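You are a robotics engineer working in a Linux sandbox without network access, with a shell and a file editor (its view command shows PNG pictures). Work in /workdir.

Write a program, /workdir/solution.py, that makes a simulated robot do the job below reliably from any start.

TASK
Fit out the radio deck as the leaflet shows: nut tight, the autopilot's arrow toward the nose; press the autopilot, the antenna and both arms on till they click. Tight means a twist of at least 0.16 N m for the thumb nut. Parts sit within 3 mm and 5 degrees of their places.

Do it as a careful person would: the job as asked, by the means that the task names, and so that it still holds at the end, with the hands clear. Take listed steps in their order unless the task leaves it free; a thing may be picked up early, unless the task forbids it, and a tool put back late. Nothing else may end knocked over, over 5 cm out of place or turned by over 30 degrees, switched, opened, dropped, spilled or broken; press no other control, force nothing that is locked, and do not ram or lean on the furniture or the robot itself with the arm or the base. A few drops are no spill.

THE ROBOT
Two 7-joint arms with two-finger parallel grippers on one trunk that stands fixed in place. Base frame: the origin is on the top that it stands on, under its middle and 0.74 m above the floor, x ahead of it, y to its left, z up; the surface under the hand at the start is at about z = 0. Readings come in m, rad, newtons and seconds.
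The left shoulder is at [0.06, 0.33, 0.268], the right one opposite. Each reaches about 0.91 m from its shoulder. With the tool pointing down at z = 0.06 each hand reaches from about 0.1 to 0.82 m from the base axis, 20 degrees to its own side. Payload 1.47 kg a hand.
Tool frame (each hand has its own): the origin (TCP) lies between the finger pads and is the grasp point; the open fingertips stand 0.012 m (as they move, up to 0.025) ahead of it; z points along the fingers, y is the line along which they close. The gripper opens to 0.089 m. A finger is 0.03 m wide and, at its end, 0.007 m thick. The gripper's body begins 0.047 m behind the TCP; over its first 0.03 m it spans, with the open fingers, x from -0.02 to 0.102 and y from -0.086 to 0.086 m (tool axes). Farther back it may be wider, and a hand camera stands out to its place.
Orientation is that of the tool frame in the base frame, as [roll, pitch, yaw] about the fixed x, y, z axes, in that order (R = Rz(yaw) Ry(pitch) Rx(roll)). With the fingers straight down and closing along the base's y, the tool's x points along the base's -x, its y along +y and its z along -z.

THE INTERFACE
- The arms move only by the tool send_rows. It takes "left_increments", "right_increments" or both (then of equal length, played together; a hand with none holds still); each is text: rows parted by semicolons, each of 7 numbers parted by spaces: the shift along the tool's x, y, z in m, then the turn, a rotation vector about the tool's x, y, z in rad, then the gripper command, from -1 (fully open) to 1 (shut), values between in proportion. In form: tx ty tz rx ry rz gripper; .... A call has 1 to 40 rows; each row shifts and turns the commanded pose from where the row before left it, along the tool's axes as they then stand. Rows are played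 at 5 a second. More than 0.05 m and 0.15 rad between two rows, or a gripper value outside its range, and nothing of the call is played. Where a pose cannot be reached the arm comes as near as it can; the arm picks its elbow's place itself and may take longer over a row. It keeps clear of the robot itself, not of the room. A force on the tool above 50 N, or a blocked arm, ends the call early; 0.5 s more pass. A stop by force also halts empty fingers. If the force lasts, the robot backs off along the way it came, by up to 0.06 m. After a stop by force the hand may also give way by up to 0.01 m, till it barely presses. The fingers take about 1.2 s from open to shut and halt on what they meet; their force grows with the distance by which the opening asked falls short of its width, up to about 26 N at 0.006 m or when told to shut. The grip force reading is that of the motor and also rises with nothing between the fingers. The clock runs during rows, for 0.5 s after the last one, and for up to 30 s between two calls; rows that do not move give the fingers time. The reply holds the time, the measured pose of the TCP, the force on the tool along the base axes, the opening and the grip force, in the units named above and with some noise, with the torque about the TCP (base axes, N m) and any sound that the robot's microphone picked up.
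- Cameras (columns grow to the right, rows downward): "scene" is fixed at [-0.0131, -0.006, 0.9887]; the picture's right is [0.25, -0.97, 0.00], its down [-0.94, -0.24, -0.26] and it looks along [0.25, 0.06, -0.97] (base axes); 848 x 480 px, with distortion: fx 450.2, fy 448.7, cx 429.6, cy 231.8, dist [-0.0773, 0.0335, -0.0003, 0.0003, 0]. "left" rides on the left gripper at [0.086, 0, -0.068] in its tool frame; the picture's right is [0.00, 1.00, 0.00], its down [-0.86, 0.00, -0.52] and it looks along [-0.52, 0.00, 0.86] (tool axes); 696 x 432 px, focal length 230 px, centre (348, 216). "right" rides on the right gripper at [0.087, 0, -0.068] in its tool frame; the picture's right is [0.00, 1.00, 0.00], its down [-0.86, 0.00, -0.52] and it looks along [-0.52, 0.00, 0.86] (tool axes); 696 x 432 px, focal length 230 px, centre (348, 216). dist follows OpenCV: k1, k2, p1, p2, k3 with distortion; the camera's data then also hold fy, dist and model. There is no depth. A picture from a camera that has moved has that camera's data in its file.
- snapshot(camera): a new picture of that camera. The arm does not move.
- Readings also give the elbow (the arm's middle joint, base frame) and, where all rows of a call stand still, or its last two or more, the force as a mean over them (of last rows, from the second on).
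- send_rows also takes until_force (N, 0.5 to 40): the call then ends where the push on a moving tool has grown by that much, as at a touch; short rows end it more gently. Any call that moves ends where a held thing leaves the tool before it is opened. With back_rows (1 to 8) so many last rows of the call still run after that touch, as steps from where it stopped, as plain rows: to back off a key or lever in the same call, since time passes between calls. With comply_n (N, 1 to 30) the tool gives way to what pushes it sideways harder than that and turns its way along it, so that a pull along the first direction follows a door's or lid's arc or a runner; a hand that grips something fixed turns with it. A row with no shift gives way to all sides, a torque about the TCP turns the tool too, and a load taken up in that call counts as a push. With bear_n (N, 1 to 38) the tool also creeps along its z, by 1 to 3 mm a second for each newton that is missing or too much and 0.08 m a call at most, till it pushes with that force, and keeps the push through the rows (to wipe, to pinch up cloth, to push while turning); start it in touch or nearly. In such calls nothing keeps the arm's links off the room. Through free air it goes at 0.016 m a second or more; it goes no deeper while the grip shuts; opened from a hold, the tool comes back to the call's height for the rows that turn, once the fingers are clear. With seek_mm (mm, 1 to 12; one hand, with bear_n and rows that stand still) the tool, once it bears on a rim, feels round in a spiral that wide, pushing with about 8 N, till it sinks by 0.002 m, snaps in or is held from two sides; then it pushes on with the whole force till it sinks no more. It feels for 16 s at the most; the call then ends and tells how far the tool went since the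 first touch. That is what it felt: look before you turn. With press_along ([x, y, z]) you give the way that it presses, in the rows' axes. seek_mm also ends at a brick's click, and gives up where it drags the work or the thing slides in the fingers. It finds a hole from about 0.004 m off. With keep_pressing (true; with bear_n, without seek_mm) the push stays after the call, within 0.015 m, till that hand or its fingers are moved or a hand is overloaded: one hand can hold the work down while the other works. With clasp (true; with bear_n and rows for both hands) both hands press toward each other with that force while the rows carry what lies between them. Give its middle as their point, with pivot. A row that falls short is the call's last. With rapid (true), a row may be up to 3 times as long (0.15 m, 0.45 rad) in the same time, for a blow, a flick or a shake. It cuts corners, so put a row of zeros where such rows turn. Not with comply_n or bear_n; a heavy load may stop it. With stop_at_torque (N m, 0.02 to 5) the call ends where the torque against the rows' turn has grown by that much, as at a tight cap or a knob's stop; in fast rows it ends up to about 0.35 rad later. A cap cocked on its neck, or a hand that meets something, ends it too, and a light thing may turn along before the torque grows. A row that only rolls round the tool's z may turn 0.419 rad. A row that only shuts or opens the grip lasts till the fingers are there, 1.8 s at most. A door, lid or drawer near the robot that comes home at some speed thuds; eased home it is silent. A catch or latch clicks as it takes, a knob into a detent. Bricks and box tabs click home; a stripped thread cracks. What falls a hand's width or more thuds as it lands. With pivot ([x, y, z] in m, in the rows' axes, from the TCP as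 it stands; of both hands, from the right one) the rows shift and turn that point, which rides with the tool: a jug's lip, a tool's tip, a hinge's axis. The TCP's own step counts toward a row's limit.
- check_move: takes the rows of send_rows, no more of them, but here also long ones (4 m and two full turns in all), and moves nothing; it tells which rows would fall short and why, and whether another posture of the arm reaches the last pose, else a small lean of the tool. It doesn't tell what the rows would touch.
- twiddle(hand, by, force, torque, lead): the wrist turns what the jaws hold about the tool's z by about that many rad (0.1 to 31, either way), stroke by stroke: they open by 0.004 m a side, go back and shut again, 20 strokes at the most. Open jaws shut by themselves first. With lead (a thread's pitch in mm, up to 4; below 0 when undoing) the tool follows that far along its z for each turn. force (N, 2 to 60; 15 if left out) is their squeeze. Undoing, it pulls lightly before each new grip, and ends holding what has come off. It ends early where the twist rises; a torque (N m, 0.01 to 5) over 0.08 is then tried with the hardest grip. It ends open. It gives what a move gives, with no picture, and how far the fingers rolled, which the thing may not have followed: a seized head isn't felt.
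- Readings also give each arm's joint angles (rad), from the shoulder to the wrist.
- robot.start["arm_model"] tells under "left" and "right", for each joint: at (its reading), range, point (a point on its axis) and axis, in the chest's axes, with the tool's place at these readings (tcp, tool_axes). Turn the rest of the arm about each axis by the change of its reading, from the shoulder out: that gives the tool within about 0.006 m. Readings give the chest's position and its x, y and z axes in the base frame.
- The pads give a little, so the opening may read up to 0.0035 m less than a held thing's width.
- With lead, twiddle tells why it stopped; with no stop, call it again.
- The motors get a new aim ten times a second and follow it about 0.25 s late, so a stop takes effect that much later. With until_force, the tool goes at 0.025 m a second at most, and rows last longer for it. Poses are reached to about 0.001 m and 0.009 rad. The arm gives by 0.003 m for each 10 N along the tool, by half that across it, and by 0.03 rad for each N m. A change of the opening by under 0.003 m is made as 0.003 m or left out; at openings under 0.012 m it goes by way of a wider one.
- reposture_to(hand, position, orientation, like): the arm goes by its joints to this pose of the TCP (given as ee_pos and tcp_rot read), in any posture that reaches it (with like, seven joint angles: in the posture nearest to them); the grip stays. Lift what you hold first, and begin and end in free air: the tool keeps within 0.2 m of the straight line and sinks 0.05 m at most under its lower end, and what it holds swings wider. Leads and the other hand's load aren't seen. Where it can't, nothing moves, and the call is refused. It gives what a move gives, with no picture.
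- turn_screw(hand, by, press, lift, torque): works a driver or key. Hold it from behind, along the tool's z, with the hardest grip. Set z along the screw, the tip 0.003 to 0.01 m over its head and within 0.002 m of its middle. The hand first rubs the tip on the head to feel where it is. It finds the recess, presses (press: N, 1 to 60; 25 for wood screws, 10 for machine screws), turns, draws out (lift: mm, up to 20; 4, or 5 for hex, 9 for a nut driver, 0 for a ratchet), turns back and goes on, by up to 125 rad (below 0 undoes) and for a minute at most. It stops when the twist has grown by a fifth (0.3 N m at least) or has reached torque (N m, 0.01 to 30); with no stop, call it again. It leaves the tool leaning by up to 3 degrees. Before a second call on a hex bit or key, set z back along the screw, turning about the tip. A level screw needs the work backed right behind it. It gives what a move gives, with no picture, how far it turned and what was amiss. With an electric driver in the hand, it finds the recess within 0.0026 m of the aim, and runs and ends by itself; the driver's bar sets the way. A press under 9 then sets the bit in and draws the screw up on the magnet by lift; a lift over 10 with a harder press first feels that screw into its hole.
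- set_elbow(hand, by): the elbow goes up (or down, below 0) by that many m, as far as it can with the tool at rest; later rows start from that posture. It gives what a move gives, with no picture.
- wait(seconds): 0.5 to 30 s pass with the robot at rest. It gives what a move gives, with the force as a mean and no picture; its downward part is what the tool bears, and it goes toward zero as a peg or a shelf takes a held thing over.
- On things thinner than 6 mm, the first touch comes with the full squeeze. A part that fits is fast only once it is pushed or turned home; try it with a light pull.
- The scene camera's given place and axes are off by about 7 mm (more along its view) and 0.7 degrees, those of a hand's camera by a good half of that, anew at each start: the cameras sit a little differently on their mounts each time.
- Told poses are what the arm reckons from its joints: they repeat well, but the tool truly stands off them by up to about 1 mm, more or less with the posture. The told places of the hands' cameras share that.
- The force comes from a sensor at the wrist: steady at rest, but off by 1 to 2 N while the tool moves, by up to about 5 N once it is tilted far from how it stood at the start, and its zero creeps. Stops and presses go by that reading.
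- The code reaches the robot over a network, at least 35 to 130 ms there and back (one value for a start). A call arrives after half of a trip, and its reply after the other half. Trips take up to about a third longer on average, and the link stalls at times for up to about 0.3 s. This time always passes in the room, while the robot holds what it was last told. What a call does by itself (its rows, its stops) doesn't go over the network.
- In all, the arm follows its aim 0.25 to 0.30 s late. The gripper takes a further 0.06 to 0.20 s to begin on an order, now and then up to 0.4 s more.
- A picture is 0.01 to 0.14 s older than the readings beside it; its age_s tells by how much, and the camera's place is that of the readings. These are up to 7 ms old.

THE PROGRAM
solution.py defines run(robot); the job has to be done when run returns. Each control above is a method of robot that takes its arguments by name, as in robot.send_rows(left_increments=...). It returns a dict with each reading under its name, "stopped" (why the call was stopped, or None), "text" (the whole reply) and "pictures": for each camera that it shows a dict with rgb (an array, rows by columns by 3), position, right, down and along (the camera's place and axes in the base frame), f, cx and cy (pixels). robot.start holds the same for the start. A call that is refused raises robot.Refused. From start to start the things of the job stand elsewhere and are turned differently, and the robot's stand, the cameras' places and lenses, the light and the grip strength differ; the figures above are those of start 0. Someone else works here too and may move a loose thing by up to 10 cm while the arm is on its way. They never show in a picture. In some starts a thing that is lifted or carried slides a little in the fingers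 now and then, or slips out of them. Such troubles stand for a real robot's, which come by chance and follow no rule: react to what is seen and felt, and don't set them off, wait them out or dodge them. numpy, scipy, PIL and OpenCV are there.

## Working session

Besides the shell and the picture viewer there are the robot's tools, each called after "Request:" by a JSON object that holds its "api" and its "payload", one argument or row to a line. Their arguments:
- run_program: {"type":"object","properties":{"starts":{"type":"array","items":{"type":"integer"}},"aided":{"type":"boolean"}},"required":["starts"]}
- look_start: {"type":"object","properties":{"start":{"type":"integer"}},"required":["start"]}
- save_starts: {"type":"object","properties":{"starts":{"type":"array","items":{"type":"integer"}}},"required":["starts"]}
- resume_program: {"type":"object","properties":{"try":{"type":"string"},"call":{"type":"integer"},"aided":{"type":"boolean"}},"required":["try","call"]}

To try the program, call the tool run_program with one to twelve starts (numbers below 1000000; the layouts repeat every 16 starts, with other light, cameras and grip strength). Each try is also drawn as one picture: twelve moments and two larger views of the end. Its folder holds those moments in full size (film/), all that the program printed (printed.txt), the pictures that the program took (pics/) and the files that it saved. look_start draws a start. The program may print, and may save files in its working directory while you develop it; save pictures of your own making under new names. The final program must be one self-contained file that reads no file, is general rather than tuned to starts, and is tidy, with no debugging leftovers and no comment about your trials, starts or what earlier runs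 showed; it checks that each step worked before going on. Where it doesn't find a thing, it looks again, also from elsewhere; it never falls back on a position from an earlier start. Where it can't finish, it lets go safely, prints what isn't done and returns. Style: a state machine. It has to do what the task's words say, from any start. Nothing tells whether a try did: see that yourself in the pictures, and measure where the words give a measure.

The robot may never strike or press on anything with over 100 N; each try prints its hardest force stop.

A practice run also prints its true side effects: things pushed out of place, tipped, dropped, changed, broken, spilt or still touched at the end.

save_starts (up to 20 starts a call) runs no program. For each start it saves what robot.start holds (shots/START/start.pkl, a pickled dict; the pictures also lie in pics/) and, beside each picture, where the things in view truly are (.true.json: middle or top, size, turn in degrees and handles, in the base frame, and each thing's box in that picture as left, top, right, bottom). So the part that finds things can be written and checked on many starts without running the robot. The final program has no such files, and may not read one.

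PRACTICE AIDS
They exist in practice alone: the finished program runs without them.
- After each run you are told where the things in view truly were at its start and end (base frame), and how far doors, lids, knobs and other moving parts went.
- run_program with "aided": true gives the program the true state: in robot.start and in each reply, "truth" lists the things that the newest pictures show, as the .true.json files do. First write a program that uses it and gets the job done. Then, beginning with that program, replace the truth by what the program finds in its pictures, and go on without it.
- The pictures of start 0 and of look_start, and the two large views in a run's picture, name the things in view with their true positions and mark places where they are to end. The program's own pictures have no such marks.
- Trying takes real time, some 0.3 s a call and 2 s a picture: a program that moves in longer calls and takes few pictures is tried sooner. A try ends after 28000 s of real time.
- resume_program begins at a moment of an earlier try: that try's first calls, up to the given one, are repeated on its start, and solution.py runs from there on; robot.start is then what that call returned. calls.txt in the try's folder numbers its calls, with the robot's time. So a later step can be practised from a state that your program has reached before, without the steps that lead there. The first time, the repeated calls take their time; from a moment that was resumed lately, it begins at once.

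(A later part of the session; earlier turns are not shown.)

View /workdir/view/a.png

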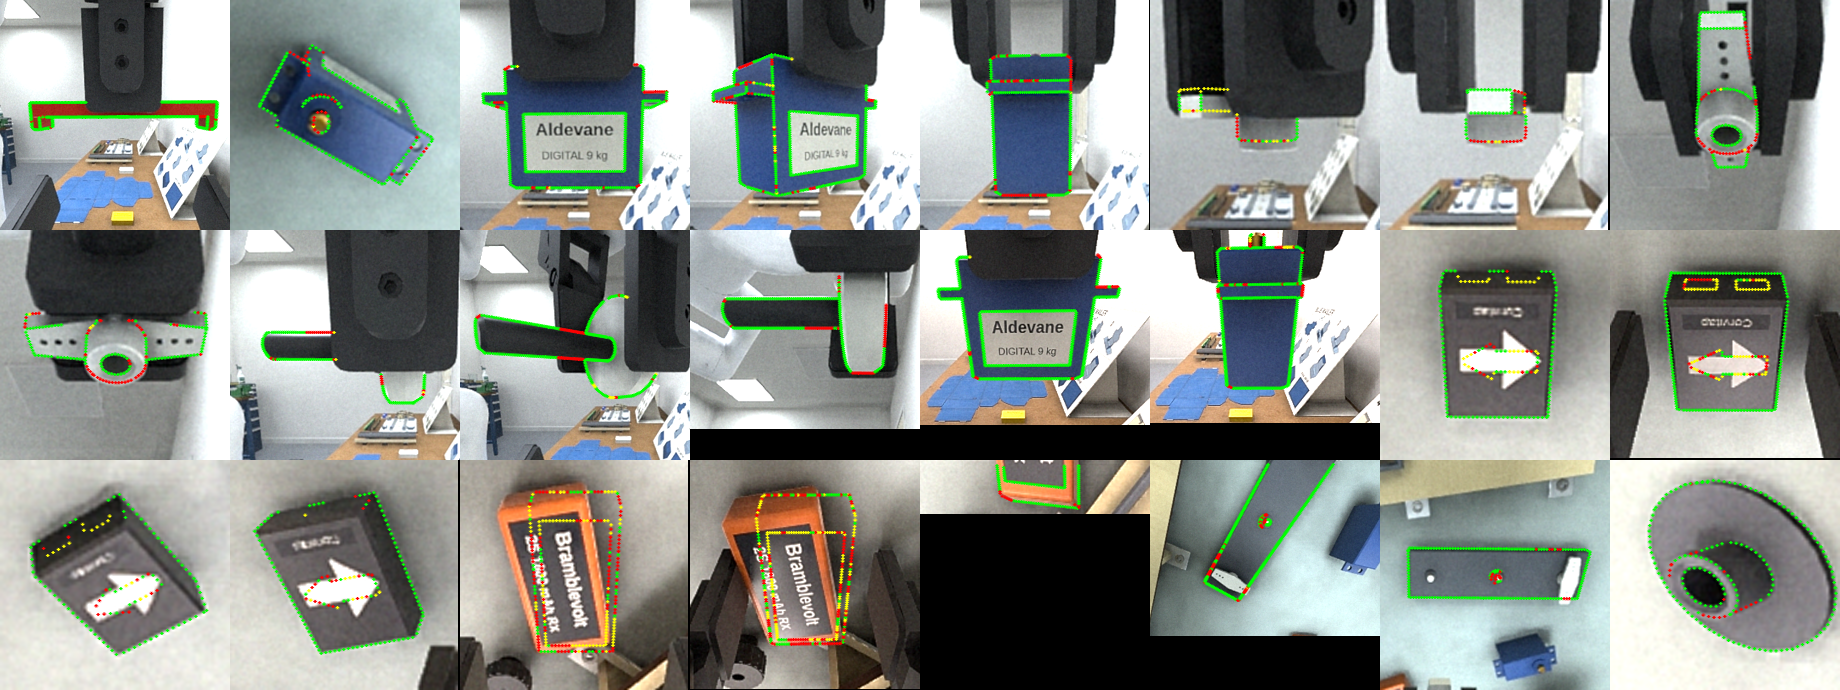

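```bash
cd /workdir && ls -la . src runs && cat src/a_head.py src/a_geom.py
```

```text
.:
total 100
drwxr-xr-x  9 agent agent 4096 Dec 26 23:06 .
drwxr-xr-x 22 root  root  4096 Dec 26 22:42 ..
drwxr-xr-x  2 agent agent 4096 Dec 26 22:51 __pycache__
-rw-r--r--  1 agent agent  761 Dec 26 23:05 cal.pkl
-rw-r--r--  1 agent agent 1279 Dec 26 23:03 deckP.pkl
-rw-r--r--  1 agent agent 1098 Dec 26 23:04 deckP2.pkl
-rw-r--r--  1 agent agent 4118 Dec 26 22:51 devlib.py
-rw-r--r--  1 agent agent 4223 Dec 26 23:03 dimfit.py
-rw-r--r--  1 agent agent 2501 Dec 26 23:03 fit_deck.py
-rw-r--r--  1 agent agent 2284 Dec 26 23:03 fit_fing.py
-rw-r--r--  1 agent agent 6676 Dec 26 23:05 fit_parts.py
-rw-r--r--  1 agent agent 4227 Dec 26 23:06 fit_parts2.py
drwxr-xr-x  2 agent agent 4096 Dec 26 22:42 pics
drwxr-xr-x  9 agent agent 4096 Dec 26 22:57 runs
drwxr-xr-x 18 agent agent 4096 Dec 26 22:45 shots
-rw-r--r--  1 agent agent 3127 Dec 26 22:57 solution.py
drwxr-xr-x  2 agent agent 4096 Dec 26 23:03 src
drwxr-xr-x  3 agent agent 4096 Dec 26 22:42 start0
-rw-r--r--  1 agent agent 1009 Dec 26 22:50 util.py
drwxr-xr-x  2 agent agent 4096 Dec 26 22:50 view

runs:
total 36
drwxr-xr-x 9 agent agent 4096 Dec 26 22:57 .
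drwxr-xr-x 9 agent agent 4096 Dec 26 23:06 ..
drwxr-xr-x 3 agent agent 4096 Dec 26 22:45 002_start1
drwxr-xr-x 4 agent agent 4096 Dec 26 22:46 003_start2
drwxr-xr-x 4 agent agent 4096 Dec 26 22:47 004_start4
drwxr-xr-x 4 agent agent 4096 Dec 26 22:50 005_start0
drwxr-xr-x 4 agent agent 4096 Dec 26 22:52 006_start13
drwxr-xr-x 4 agent agent 4096 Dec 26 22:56 007_start0
drwxr-xr-x 4 agent agent 4096 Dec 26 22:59 008_start4

src:
total 28
drwxr-xr-x 2 agent agent 4096 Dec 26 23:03 .
drwxr-xr-x 9 agent agent 4096 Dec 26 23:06 ..
-rw-r--r-- 1 agent agent 6100 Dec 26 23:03 a_geom.py
-rw-r--r-- 1 agent agent  119 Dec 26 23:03 a_head.py
-rw-r--r-- 1 agent agent 6914 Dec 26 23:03 c_edges.py
import warnings

import cv2
import numpy as np
from scipy import ndimage
from scipy.spatial.transform import Rotation

# ---------------------------------------------------------------- geometry

X, Y, Z = np.eye(3)
rad = np.radians


def unit(v):
    return np.asarray(v, float) / np.linalg.norm(v)


def skew(v):
    return np.array([[0, -v[2], v[1]], [v[2], 0, -v[0]], [-v[1], v[0], 0]])


def turn(vector):
    """Rotation matrix of a rotation vector."""
    angle = np.linalg.norm(vector)
    if angle < 1e-12:
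        return np.eye(3)
    k = skew(np.asarray(vector) / angle)
    return np.eye(3) + np.sin(angle) * k + (1 - np.cos(angle)) * k @ k


def turn_vector(matrix):
    return Rotation.from_matrix(matrix).as_rotvec()


def pose(place=(0, 0, 0), axes=None):
    t = np.eye(4)
    t[:3, 3] = place
    if axes is not None:
        t[:3, :3] = axes
    return t


def flat_pose(x, y, yaw, z=0.0):
    return pose((x, y, z), turn(Z * yaw))


def twist(v):
    """Pose of three shifts and a rotation vector."""
    return pose(v[:3], turn(v[3:6]))


def inverse(t):
    return pose(-t[:3, :3].T @ t[:3, 3], t[:3, :3].T)


def apply(t, points):
    return np.asarray(points) @ t[:3, :3].T + t[:3, 3]


def shifted(t, by):
    return pose(by) @ t


def wrap(angle):
    return (angle + np.pi) % (2 * np.pi) - np.pi


def angle_between(a, b):
    return float(np.arccos(np.clip(unit(a) @ unit(b), -1, 1)))


def rectangle(sx, sy, cx=0.0, cy=0.0):
    return np.array([(-1, -1), (1, -1), (1, 1), (-1, 1)]) * (sx / 2, sy / 2) + (cx, cy)


def circle(diameter, cx=0.0, cy=0.0, sides=20):
    a = np.arange(sides) * 2 * np.pi / sides
    return np.c_[np.cos(a), np.sin(a)] * diameter / 2 * 1.008 + (cx, cy)


class Solid:
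    """A convex body of one colour through outlines at given heights, in mm; a mark is a thin patch on a face."""

    def __init__(self, colour, layers, axes=(0, 1, 2), mark=False):
        rings = np.array([np.c_[outline, np.full(len(outline), z)] for outline, z in layers]) / 1000
        self.rings = rings[:, :, np.argsort(axes)]
        self.colour, self.mark = colour, mark
        self.corners = self.rings.reshape(-1, 3)
        low, high = self.rings[:-1], self.rings[1:]
        sides = np.cross(np.roll(high, -1, 1) - low, high - np.roll(low, -1, 1))
        lids = [np.cross(r - r.mean(0), np.roll(r, -1, 0) - r.mean(0)).sum(0) for r in self.rings[[0, -1]]]
        normals = np.vstack([sides.reshape(-1, 3), lids])
        anchors = np.vstack([low.reshape(-1, 3), self.rings[[0, -1], 0]])
        normals *= np.sign(((anchors - self.corners.mean(0)) * normals).sum(1))[:, None]
        self.normals = normals / np.linalg.norm(normals, axis=1)[:, None]
        self.offsets = (self.normals * anchors).sum(1)
        count = self.rings.shape[1]
        walls = self.normals[:-2].reshape(-1, count, 3)
        bands = np.concatenate([np.tile(self.normals[-2], (1, count, 1)), walls, np.tile(self.normals[-1], (1, count, 1))])
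        around = np.stack([self.rings, np.roll(self.rings, -1, 1), bands[:-1], bands[1:]], 2)
        upright = np.stack([low, high, walls, np.roll(walls, 1, 1)], 2)
        self.edges = around[-1] if mark else np.concatenate([around, upright]).reshape(-1, 4, 3)


def prism(colour, outline, z0, z1, axes=(0, 1, 2)):
    return Solid(colour, [(outline, z0), (outline, z1)], axes)


def mark(colour, outline, z, side=1, axes=(0, 1, 2)):
    return Solid(colour, [(outline, z - 0.05 * side), (outline, z + 0.05 * side)], axes, mark=True)


def block(colour, sx, sy, profile, cx=0.0, cy=0.0):
    """A box whose profile lists heights and how far the walls are drawn in there."""
    return Solid(colour, [(rectangle(sx - 2 * k, sy - 2 * k, cx, cy), z) for z, k in profile])


def lathe(colour, profile, cx=0.0, cy=0.0, sides=20):
    """A round body whose profile lists heights and diameters."""
    return Solid(colour, [(circle(d, cx, cy, sides), z) for z, d in profile])


class Shape:
    """A union of convex solids."""

    def __init__(self, solids):
        self.solids = solids
        self.normals = np.vstack([s.normals for s in solids])
        self.offsets = np.concatenate([s.offsets for s in solids])
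        counts = [len(s.offsets) for s in solids]
        self.first = np.cumsum([0] + counts[:-1])
        self.colours = np.array([s.colour for s in solids])
        self.edges = np.concatenate([s.edges for s in solids])
        self.corners = np.vstack([s.corners for s in solids if not s.mark] or [solids[0].corners])
        self.middle = (self.corners.min(0) + self.corners.max(0)) / 2
        self.radius = np.linalg.norm(self.corners - self.middle, axis=1).max()
        self.centres = np.array([s.corners.mean(0) for s in solids])
        self.radii = np.array([np.linalg.norm(s.corners - c, axis=1).max() for s, c in zip(solids, self.centres)])

    def cast(self, eye, rays):
        """First hits of rays from the eye: the multiple of each ray, the colour and the normal there."""
        depth = np.full(len(rays), np.inf)
        colour = np.full(len(rays), NOTHING)
        normal = np.zeros((len(rays), 3))
        offset = self.centres - eye
        along = offset @ rays.T / np.linalg.norm(rays, axis=1)
        near = (offset ** 2).sum(1)[:, None] - along ** 2 < self.radii[:, None] ** 2
        for solid, mask in zip(self.solids, near):
            index = np.flatnonzero(mask)
            if not len(index):
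                continue
            slope = rays[index] @ solid.normals.T
            slope[slope == 0] = 1e-12
            t = (solid.offsets - solid.normals @ eye) / slope
            entries = np.where(slope < 0, t, -np.inf)
            enter = entries.max(1)
            hit = (enter < np.where(slope > 0, t, np.inf).min(1)) & (enter > 0) & (enter < depth[index])
            index = index[hit]
            depth[index], colour[index] = enter[hit], solid.colour
            normal[index] = solid.normals[entries[hit].argmax(1)]
        return depth, colour, normal

    def gap(self, points):
        """Distance of each point from the shape (a lower bound; below zero inside)."""
        heights = points @ self.normals.T - self.offsets
        return np.maximum.reduceat(heights, self.first, axis=1).min(1)
```

```bash
cd /workdir && cat src/c_edges.py && cat dimfit.py && cat devlib.py && cat util.py
```

```text
# ---------------------------------------------------------------- fitting shapes to the edges in pictures

def cast_scene(scene, rays):
    """Casts rays from the origin at a list of (shape, pose in the camera's frame)."""
    depth, colour, normal = np.full(len(rays), np.inf), np.full(len(rays), NOTHING), np.zeros((len(rays), 3))
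    for shape, t in scene:
        d, c, n = shape.cast(-t[:3, :3].T @ t[:3, 3], rays @ t[:3, :3])
        nearer = d < depth
        depth[nearer], colour[nearer], normal[nearer] = d[nearer], c[nearer], n[nearer] @ t[:3, :3].T
    return depth, colour, normal


class Outline:
    """Points on the edges of a shape that a picture should show, and where the picture has those edges."""

    def __init__(self, view, shape, t, others=(), spacing=3.0):
        self.view = view
        a, b, na, nb = shape.edges.transpose(1, 0, 2)
        eye = -t[:3, :3].T @ t[:3, 3]
        front_a, front_b = ((eye - a) * na).sum(1) > 0, ((eye - a) * nb).sum(1) > 0
        ca, cb = apply(t, a), apply(t, b)
        use = (front_a != front_b) | (front_a & ((na * nb).sum(1) < 0.5))
        use = np.flatnonzero(use & (ca[:, 2] > 0.01) & (cb[:, 2] > 0.01))
        lengths = np.minimum(np.linalg.norm(view.project(ca[use]) - view.project(cb[use]), axis=1), 900)
        ends = np.cumsum(lengths)
        at = np.arange(spacing / 2, ends[-1] if len(ends) else 0, spacing)
        k = np.searchsorted(ends, at)
        self.edge, self.share = use[k], ((ends[k] - at) / lengths[k])[:, None]
        self.points = self.on(shape)
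        seen = apply(t, self.points)
        self.pixels = view.project(seen)
        tangent = view.project(seen + 1e-3 * (cb - ca)[self.edge]) - self.pixels
        self.normals = tangent[:, ::-1] * (1, -1) / np.linalg.norm(tangent, axis=1)[:, None]
        self.keep(view.inside(self.pixels, 4))
        probes = self.pixels + np.array([-2.4, -0.3, 0.3, 2.4])[:, None, None] * self.normals
        depth, colour, normal = cast_scene([(shape, t), *others], view.rays(probes.reshape(-1, 2)))
        depth, colour, normal = np.minimum(depth, 9).reshape(4, -1), colour.reshape(4, -1), normal.reshape(4, -1, 3)
        own = apply(t, self.points)[:, 2]
        unhidden = np.maximum(depth[1], depth[2]) > own - 0.002
        unhidden &= np.minimum(depth[1], depth[2]) > own - 0.004
        step = np.abs(depth[1] - depth[2]) > 0.004
        crease = (normal[1] * normal[2]).sum(1) < 0.6
        alone = (colour[0] == colour[1]) & (colour[2] == colour[3]) & (colour != UNKNOWN).all(0)
        self.contrast = PALETTE[colour[2]] - PALETTE[colour[1]]
        self.sides = colour[1:3].T
        self.keep(unhidden & alone & ((colour[1] != colour[2]) | step | crease))

    def on(self, shape):
        a, b = shape.edges[self.edge, 0], shape.edges[self.edge, 1]
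        return a * self.share + b * (1 - self.share)

    def keep(self, mask):
        for name, value in list(vars(self).items()):
            if name != 'view':
                setattr(self, name, value[mask])

    def search(self, t, reach):
        """Looks across each edge, within reach (pixels) of where the pose t puts it, for the picture's edge."""
        pixels = self.view.project(apply(t, self.points))
        if not len(pixels):
            self.found, self.weights = pixels, np.zeros(0)
            return
        steps = np.arange(-reach - 1.5, reach + 1.6, 0.5)
        tangents = self.normals[:, ::-1] * (1, -1)
        line = pixels[:, None] + steps[:, None] * self.normals[:, None]
        profile = sum(self.view.sample(line + k * tangents[:, None]) for k in (-1, 0, 1)) / 3
        slope = (profile[:, 4:] + profile[:, 3:-1] - profile[:, 1:-3] - profile[:, :-4]) / 3
        steps = steps[2:-2]
        strength = np.linalg.norm(slope, axis=2)
        size = np.linalg.norm(self.contrast, axis=1)
        agreement = (slope * self.contrast[:, None]).sum(2) / (strength * size[:, None] + 1e-6)
        known = (size > 45) & (self.sides != NOTHING).all(1)
        liking = np.where(known[:, None], np.clip(0.45 + agreement, 0.08, 1), np.clip(0.85 + 0.3 * agreement, 0, 1))
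        peak = (strength[:, 1:-1] >= strength[:, :-2]) & (strength[:, 1:-1] > strength[:, 2:])
        merit = np.sqrt(strength) * liking * np.exp(-0.5 * (steps / (0.7 * reach + 0.5)) ** 2)
        best = (merit[:, 1:-1] * peak).argmax(1)
        rows = np.arange(len(best))
        low, top, high = (strength[rows, best + k] for k in range(3))
        offset = steps[best + 1] + 0.25 * np.clip((high - low) / np.maximum(2 * top - low - high, 1e-6), -1, 1)
        self.found = pixels + offset[:, None] * self.normals
        clarity = np.maximum(top - 1.5 * self.view.grain, 0)
        self.weights = peak[rows, best] * liking[rows, best + 1] * clarity / (clarity + 4 * self.view.grain)

    def misses(self, t, points=None):
        seen = self.view.project(apply(t, self.points if points is None else points))
        return ((seen - self.found) * self.normals).sum(1)

    def support(self, t):
        """The share of the edges between different colours that the picture bears out."""
        plain = self.sides[:, 0] != self.sides[:, 1]
        good = (np.abs(self.misses(t)) < 1.0) & (self.weights > 0.15)
        return good[plain].sum() / max(plain.sum(), 8)


def fit(targets, spread, reaches, spacing=3.0):
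    """Finds the parameters with which shapes lie on the edges of pictures.

    Each target is (view, shape, placing, others): placing(parameters) is the shape's pose in the camera's frame and
    others(parameters) what else stands there. The parameters are expected to be zero, give or take the spread.
    Returns them, their covariance and each target's support.
    """
    spread = np.asarray(spread, float)
    x = np.zeros(len(spread))
    nudges = np.eye(len(x)) * 1e-5
    for k, reach in enumerate(reaches):
        if k < 2 or k == len(reaches) - 2:
            outlines = [Outline(view, shape, placing(x), others(x), spacing) for view, shape, placing, others in targets]
        slopes = []
        for outline, (_, _, placing, _) in zip(outlines, targets):
            outline.search(placing(x), reach)
            base = outline.misses(placing(x))
            slopes.append(np.column_stack([base] + [(outline.misses(placing(x + n)) - base) / 1e-5 for n in nudges]))
        slopes, sure = np.vstack(slopes), np.concatenate([o.weights for o in outlines])
        base, jacobian = slopes[:, 0], slopes[:, 1:]
        step = np.zeros(len(x))
        for width in np.geomspace(reach, max(0.25 * reach, 0.45), 6):
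            weights = sure / (1 + ((base + jacobian @ step) / width) ** 2) ** 2
            normal = jacobian.T @ (weights[:, None] * jacobian) + np.diag(spread ** -2)
            step = -np.linalg.solve(normal, jacobian.T @ (weights * base) + x / spread ** 2)
        x = x + step
    return x, np.linalg.inv(normal), [o.support(t[2](x)) for o, t in zip(outlines, targets)]
"""dev: fit dims"""
import pickle,glob,sys
exec(open('/workdir/src/a_head.py').read())
np.set_printoptions(suppress=True,linewidth=200,precision=3)
NOTHING,UNKNOWN,TABLE,WOOD,CHAR,GREY,SKY,BLUE,RED,ORANGE,BLACK,WHITE,STEEL,GOLD=range(14)
PALETTE=np.array([(115,122,120),(30,30,30),(115,122,120),(175,158,115),(35,28,24),(60,62,70),(30,70,135),(25,45,90),(140,20,15),(170,75,35),(30,30,32),(175,175,172),(125,125,130),(140,110,30)],float)
exec(open('/workdir/src/a_geom.py').read()); exec(open('/workdir/src/c_edges.py').read())
class View:
        d=pickle.load(open(path,'rb')); s.hand,p=list(d['pictures'].items())[0]; s.name=path; s.state=d.get('state'); s.truth=d.get('truth')
        s.rgb=p['rgb'].astype('f4'); s.f=p['f']; s.c=np.array([p['cx'],p['cy']])-0.5
        s.told=pose(p['position'],Rotation.from_matrix(np.c_[p['right'],p['down'],p['along']]).as_matrix())
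        g=s.rgb.mean(2); s.grain=max(0.6,np.median(np.abs(g-cv2.blur(g,(3,3))))*1.5)
    def project(s,P): return P[...,:2]/np.maximum(P[...,2:],1e-3)*s.f+s.c
    def rays(s,u): return np.c_[(u-s.c)/s.f,np.ones(len(u))]
    def inside(s,u,m): return (u[:,0]>m)&(u[:,1]>m)&(u[:,0]<s.rgb.shape[1]-1-m)&(u[:,1]<s.rgb.shape[0]-1-m)
    def sample(s,u): return cv2.remap(s.rgb,u.astype('f4'),None,cv2.INTER_CUBIC,borderMode=cv2.BORDER_REPLICATE)
    def tool(s,h): return pose(s.state[h+'_ee_pos'],Rotation.from_euler('xyz',s.state[h+'_tcp_rot']).as_matrix())
def draw(view,items,box=None,scale=3,gain=1.5):
    im=(view.rgb[:,:,::-1]*gain).clip(0,255).astype('u1')
    if box is None: box=(0,0,im.shape[1],im.shape[0])
    x0,y0,x1,y1=[int(b) for b in box]; x0=max(x0,0);y0=max(y0,0)
    im=cv2.resize(im[y0:y1,x0:x1],None,fx=scale,fy=scale,interpolation=cv2.INTER_CUBIC)
    for o,t in items:
        u=(view.project(apply(t,o.points))+0.5-(x0,y0))*scale-0.5
        m=np.abs(o.misses(t))
        for p,e,w in zip(u,m,o.weights):
            cv2.circle(im,(int(round(p[0]*8)),int(round(p[1]*8))),8,(0,255,0) if e<0.6 and w>0.15 else (0,255,255) if w<=0.15 else (0,0,255),-1,cv2.LINE_AA,3)
    return im
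def dimfit(P,free,targets,reaches,spacing=3,verbose=True):
    """P dict; free: name->spread; targets: list of (view, fn(P)->(shape,t,others))"""
    P=dict(P); P0=dict(P); names=list(free); sp=np.array([free[n] for n in names],float)
    for reach in reaches:
        O=[];rows=[]
        for v,fn in targets:
            sh,t,oth=fn(P); o=Outline(v,sh,t,oth,spacing); o.search(t,reach); O.append((o,t))
        base=np.concatenate([o.misses(t) for o,t in O]); sure=np.concatenate([o.weights for o,t in O]); J=[]
        for n in names:
            Q=dict(P); Q[n]+=0.01; c=[]
            for (v,fn),(o,_) in zip(targets,O):
                sh,t,_=fn(Q); c.append(o.misses(t,o.on(sh)))
            J.append((np.concatenate(c)-base)/0.01)
        J=np.array(J).T; x=np.array([P[n]-P0[n] for n in names]); step=np.zeros(len(x))
        for width in np.geomspace(reach,max(0.25*reach,0.45),6):
            w=sure/(1+((base+J@step)/width)**2)**2
            N=J.T@(w[:,None]*J)+np.diag(sp**-2.); step=-np.linalg.solve(N,J.T@(w*base)+x/sp**2)
        for n,s_ in zip(names,step): P[n]+=s_
    sd=np.sqrt(np.diag(np.linalg.inv(N)))
    if verbose:
        r=base+J@step; print('n',len(r),'median miss',np.median(np.abs(r[sure>0.15])).round(3))
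        print(' '.join(f'{n}={P[n]:.2f}({s_:.2f})' for n,s_ in zip(names,sd) if not n.startswith('_')))
    O=[]
    for v,fn in targets:
        sh,t,oth=fn(P); o=Outline(v,sh,t,oth,spacing); o.search(t,2); O.append((o,t))
    return P,O
def tw(P,k): return twist(np.array([P.get(k+str(i),0) for i in range(6)])/1000)
def six(k,a,b): return {k+str(i):(a if i<3 else b) for i in range(6)}
import functools
def cached(f):
    cache={}
    def g(P):
        key=tuple(P[k] for k in g.keys) if hasattr(g,'keys') else None
        if key is None:
            class Rec(dict):
                def __getitem__(s,k): seen.append(k); return dict.__getitem__(s,k)
            seen=[]; f(Rec(P)); g.keys=sorted(set(seen)); key=tuple(P[k] for k in g.keys)
        if key not in cache:
            if len(cache)>8: cache.clear()
            cache[key]=f(P)
        return cache[key]
    return g
import numpy as np, pickle
from scipy.spatial.transform import Rotation as Rot
np.set_printoptions(suppress=True,linewidth=200)
def Rz(a): return Rot.from_euler('z',a).as_matrix()
def Ry(a): return Rot.from_euler('y',a).as_matrix()
def Rx(a): return Rot.from_euler('x',a).as_matrix()
DOWN=np.diag([-1.,1,-1])
CAM=np.array([0.086,0,-0.068]); ALONG=np.array([-0.517,0,0.856])
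rad=np.radians
class Kin:
    def __init__(s,m,chest):
        s.at=np.array(m['at']); s.lo,s.hi=np.array(m['range']).T
        s.pt=np.array(m['point'])+chest; s.ax=np.array(m['axis']); s.ax/=np.linalg.norm(s.ax,axis=1)[:,None]
        s.p=np.array(m['tcp'])+chest; s.R=Rot.from_matrix(np.array(m['tool_axes']).T).as_matrix()
    def fk(s,q):
        R=np.eye(3);t=np.zeros(3);P=[];A=[]
        for i in range(7):
            P.append(R@s.pt[i]+t);A.append(R@s.ax[i])
            Q=Rot.from_rotvec(s.ax[i]*(q[i]-s.at[i])).as_matrix()
            t=t+R@(s.pt[i]-Q@s.pt[i]);R=R@Q
        return R@s.p+t,R@s.R,np.array(P),np.array(A)
    def ik(s,p,R,q):
        q=np.array(q,float)
        for it in range(60):
            a,B,P,A=s.fk(q)
            e=np.r_[p-a,0.3*Rot.from_matrix(R@B.T).as_rotvec()]
            J=np.vstack([np.cross(A,a-P).T,0.3*A.T,[0,0,0.3,0,0,0,0]]); e=np.r_[e,-0.3*q[2]]
            d=np.linalg.solve(J.T@J+1e-4*np.eye(7),J.T@e); d*=min(1,0.4/np.abs(d).max()); q+=d
            if np.abs(e).max()<1e-4: break
        q[6]=(q[6]+np.pi)%(2*np.pi)-np.pi
        return q,np.abs(e).max()<1e-3 and (q>s.lo).all() and (q<s.hi).all()
class B:
    def __init__(s,robot):
        s.r=robot; s.last=robot.start; s.g={'left':-1,'right':-1}; s.n=0; s.f=open('log.txt','w')
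        s.cmd={h:s.pose(h) for h in s.g}
        if 'arm_model' in robot.start: s.kin={h:Kin(robot.start['arm_model'][h],np.array(robot.start['chest position'])) for h in s.g}
    def log(s,*a): print(*a,file=s.f); s.f.flush()
    def pose(s,h):
        return np.array(s.last[h+'_ee_pos']),Rot.from_euler('xyz',s.last[h+'_tcp_rot']).as_matrix()
    def rows(s,h,p,R,step=0.04,ang=0.14,g=None):
        p0,R0=s.cmd[h]; g=s.g[h] if g is None else g
        rv=Rot.from_matrix(R0.T@R).as_rotvec()
        n=int(max(1,np.ceil(np.linalg.norm(p-p0)/step),np.ceil(np.linalg.norm(rv)/ang)))
        out=[];Rc=R0
        for i in range(n):
            d=Rc.T@(p-p0)/n
            out.append(' '.join('%.6f'%v for v in [*d,*(rv/n),g]))
            Rc=Rc@Rot.from_rotvec(rv/n).as_matrix()
        return out
    def send(s,h,rows,**kw):
        s.last=s.r.send_rows(**{h+'_increments':';'.join(rows)},**kw); return s.last
    def rep(s,tag,h,p,R):
        q,Q=s.pose(h)
        s.log(tag,h[0],np.round(p,4),'err',np.round((q-p)*1000,1),np.round(Rot.from_matrix(Q@R.T).as_rotvec()*1000),s.last['stopped'],s.last['clock'],s.last[h+'_ft_force'],s.last[h+'_joint angles'] if tag!='m' else '')
    def move(s,h,p,R,still=0,step=0.04,tag='m',**kw):
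        p=np.array(p,float)
        rows=s.rows(h,p,R,step=step)+['0 0 0 0 0 0 %f'%s.g[h]]*still
        for i in range(0,len(rows),40): s.send(h,rows[i:i+40],**kw)
        s.rep(tag,h,p,R); s.cmd[h]=(p,R)
        if s.last['stopped'] or np.linalg.norm(s.pose(h)[0]-p)>0.006: s.cmd[h]=s.pose(h)
    def seed(s,h,p):
        sg=1 if h=='right' else -1
        az=np.arctan2(p[1]+sg*0.33,p[0]-0.06)
        return np.array([sg*az,0,0,2.0,0,1.1,0])
    def post(s,h,p,R):
        p=np.array(p,float); q,ok=s.kin[h].ik(p,R,s.seed(h,p))
        if not ok: s.log('no ik',p,q.round(2)); return False
        try: s.last=s.r.reposture_to(hand=h,position=p.tolist(),orientation=Rot.from_matrix(R).as_euler('xyz').tolist(),like=q.tolist())
        except s.r.Refused as e: s.log('refused',p,q.round(2),e); return False
        s.rep('post',h,p,R); s.log('   want',q.round(3)); s.cmd[h]=(p,R); return True
    def grip(s,h,g):
        s.g[h]=g; s.send(h,['0 0 0 0 0 0 %f'%g]); s.log('grip',g,s.last[h+'_opening'],s.last[h+'_finger_force'],s.last['clock'])
    def snap(s,c,name):
        r=s.r.snapshot(camera=c); r['state']={k:v for k,v in s.last.items() if k not in('pictures','truth')}
        pickle.dump(r,open(f'{name}.pkl','wb'))
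import pickle,numpy as np,cv2
def load(p):
    d=pickle.load(open(p,'rb')); return list(d['pictures'].values())[0]
def rectify(pic,o,u,v,w,h,res):
    """o: top-left corner; u: right dir, v: down dir; w,h in m"""
    U,V=np.meshgrid(np.arange(0,w,res),np.arange(0,h,res))
    P=o+U[...,None]*u+V[...,None]*v-pic['position']
    z=P@pic['along']; x=P@pic['right']/z*pic['f']+pic['cx']; y=P@pic['down']/z*pic['f']+pic['cy']
    return cv2.remap(pic['rgb'][:,:,::-1],x.astype('f4'),y.astype('f4'),cv2.INTER_CUBIC)
def sheet(ims,cols,path,scale=1):
    h=max(i.shape[0] for i in ims);w=max(i.shape[1] for i in ims)
    ims=[cv2.copyMakeBorder(i,0,h-i.shape[0],0,w-i.shape[1],0) for i in ims]
    while len(ims)%cols: ims.append(np.zeros_like(ims[0]))
    S=np.vstack([np.hstack(ims[i:i+cols]) for i in range(0,len(ims),cols)])
    if scale!=1: S=cv2.resize(S,None,fx=scale,fy=scale,interpolation=cv2.INTER_AREA if scale<1 else cv2.INTER_CUBIC)
    cv2.imwrite(path,S)
def bgr(p): return p['rgb'][:,:,::-1].copy()
```

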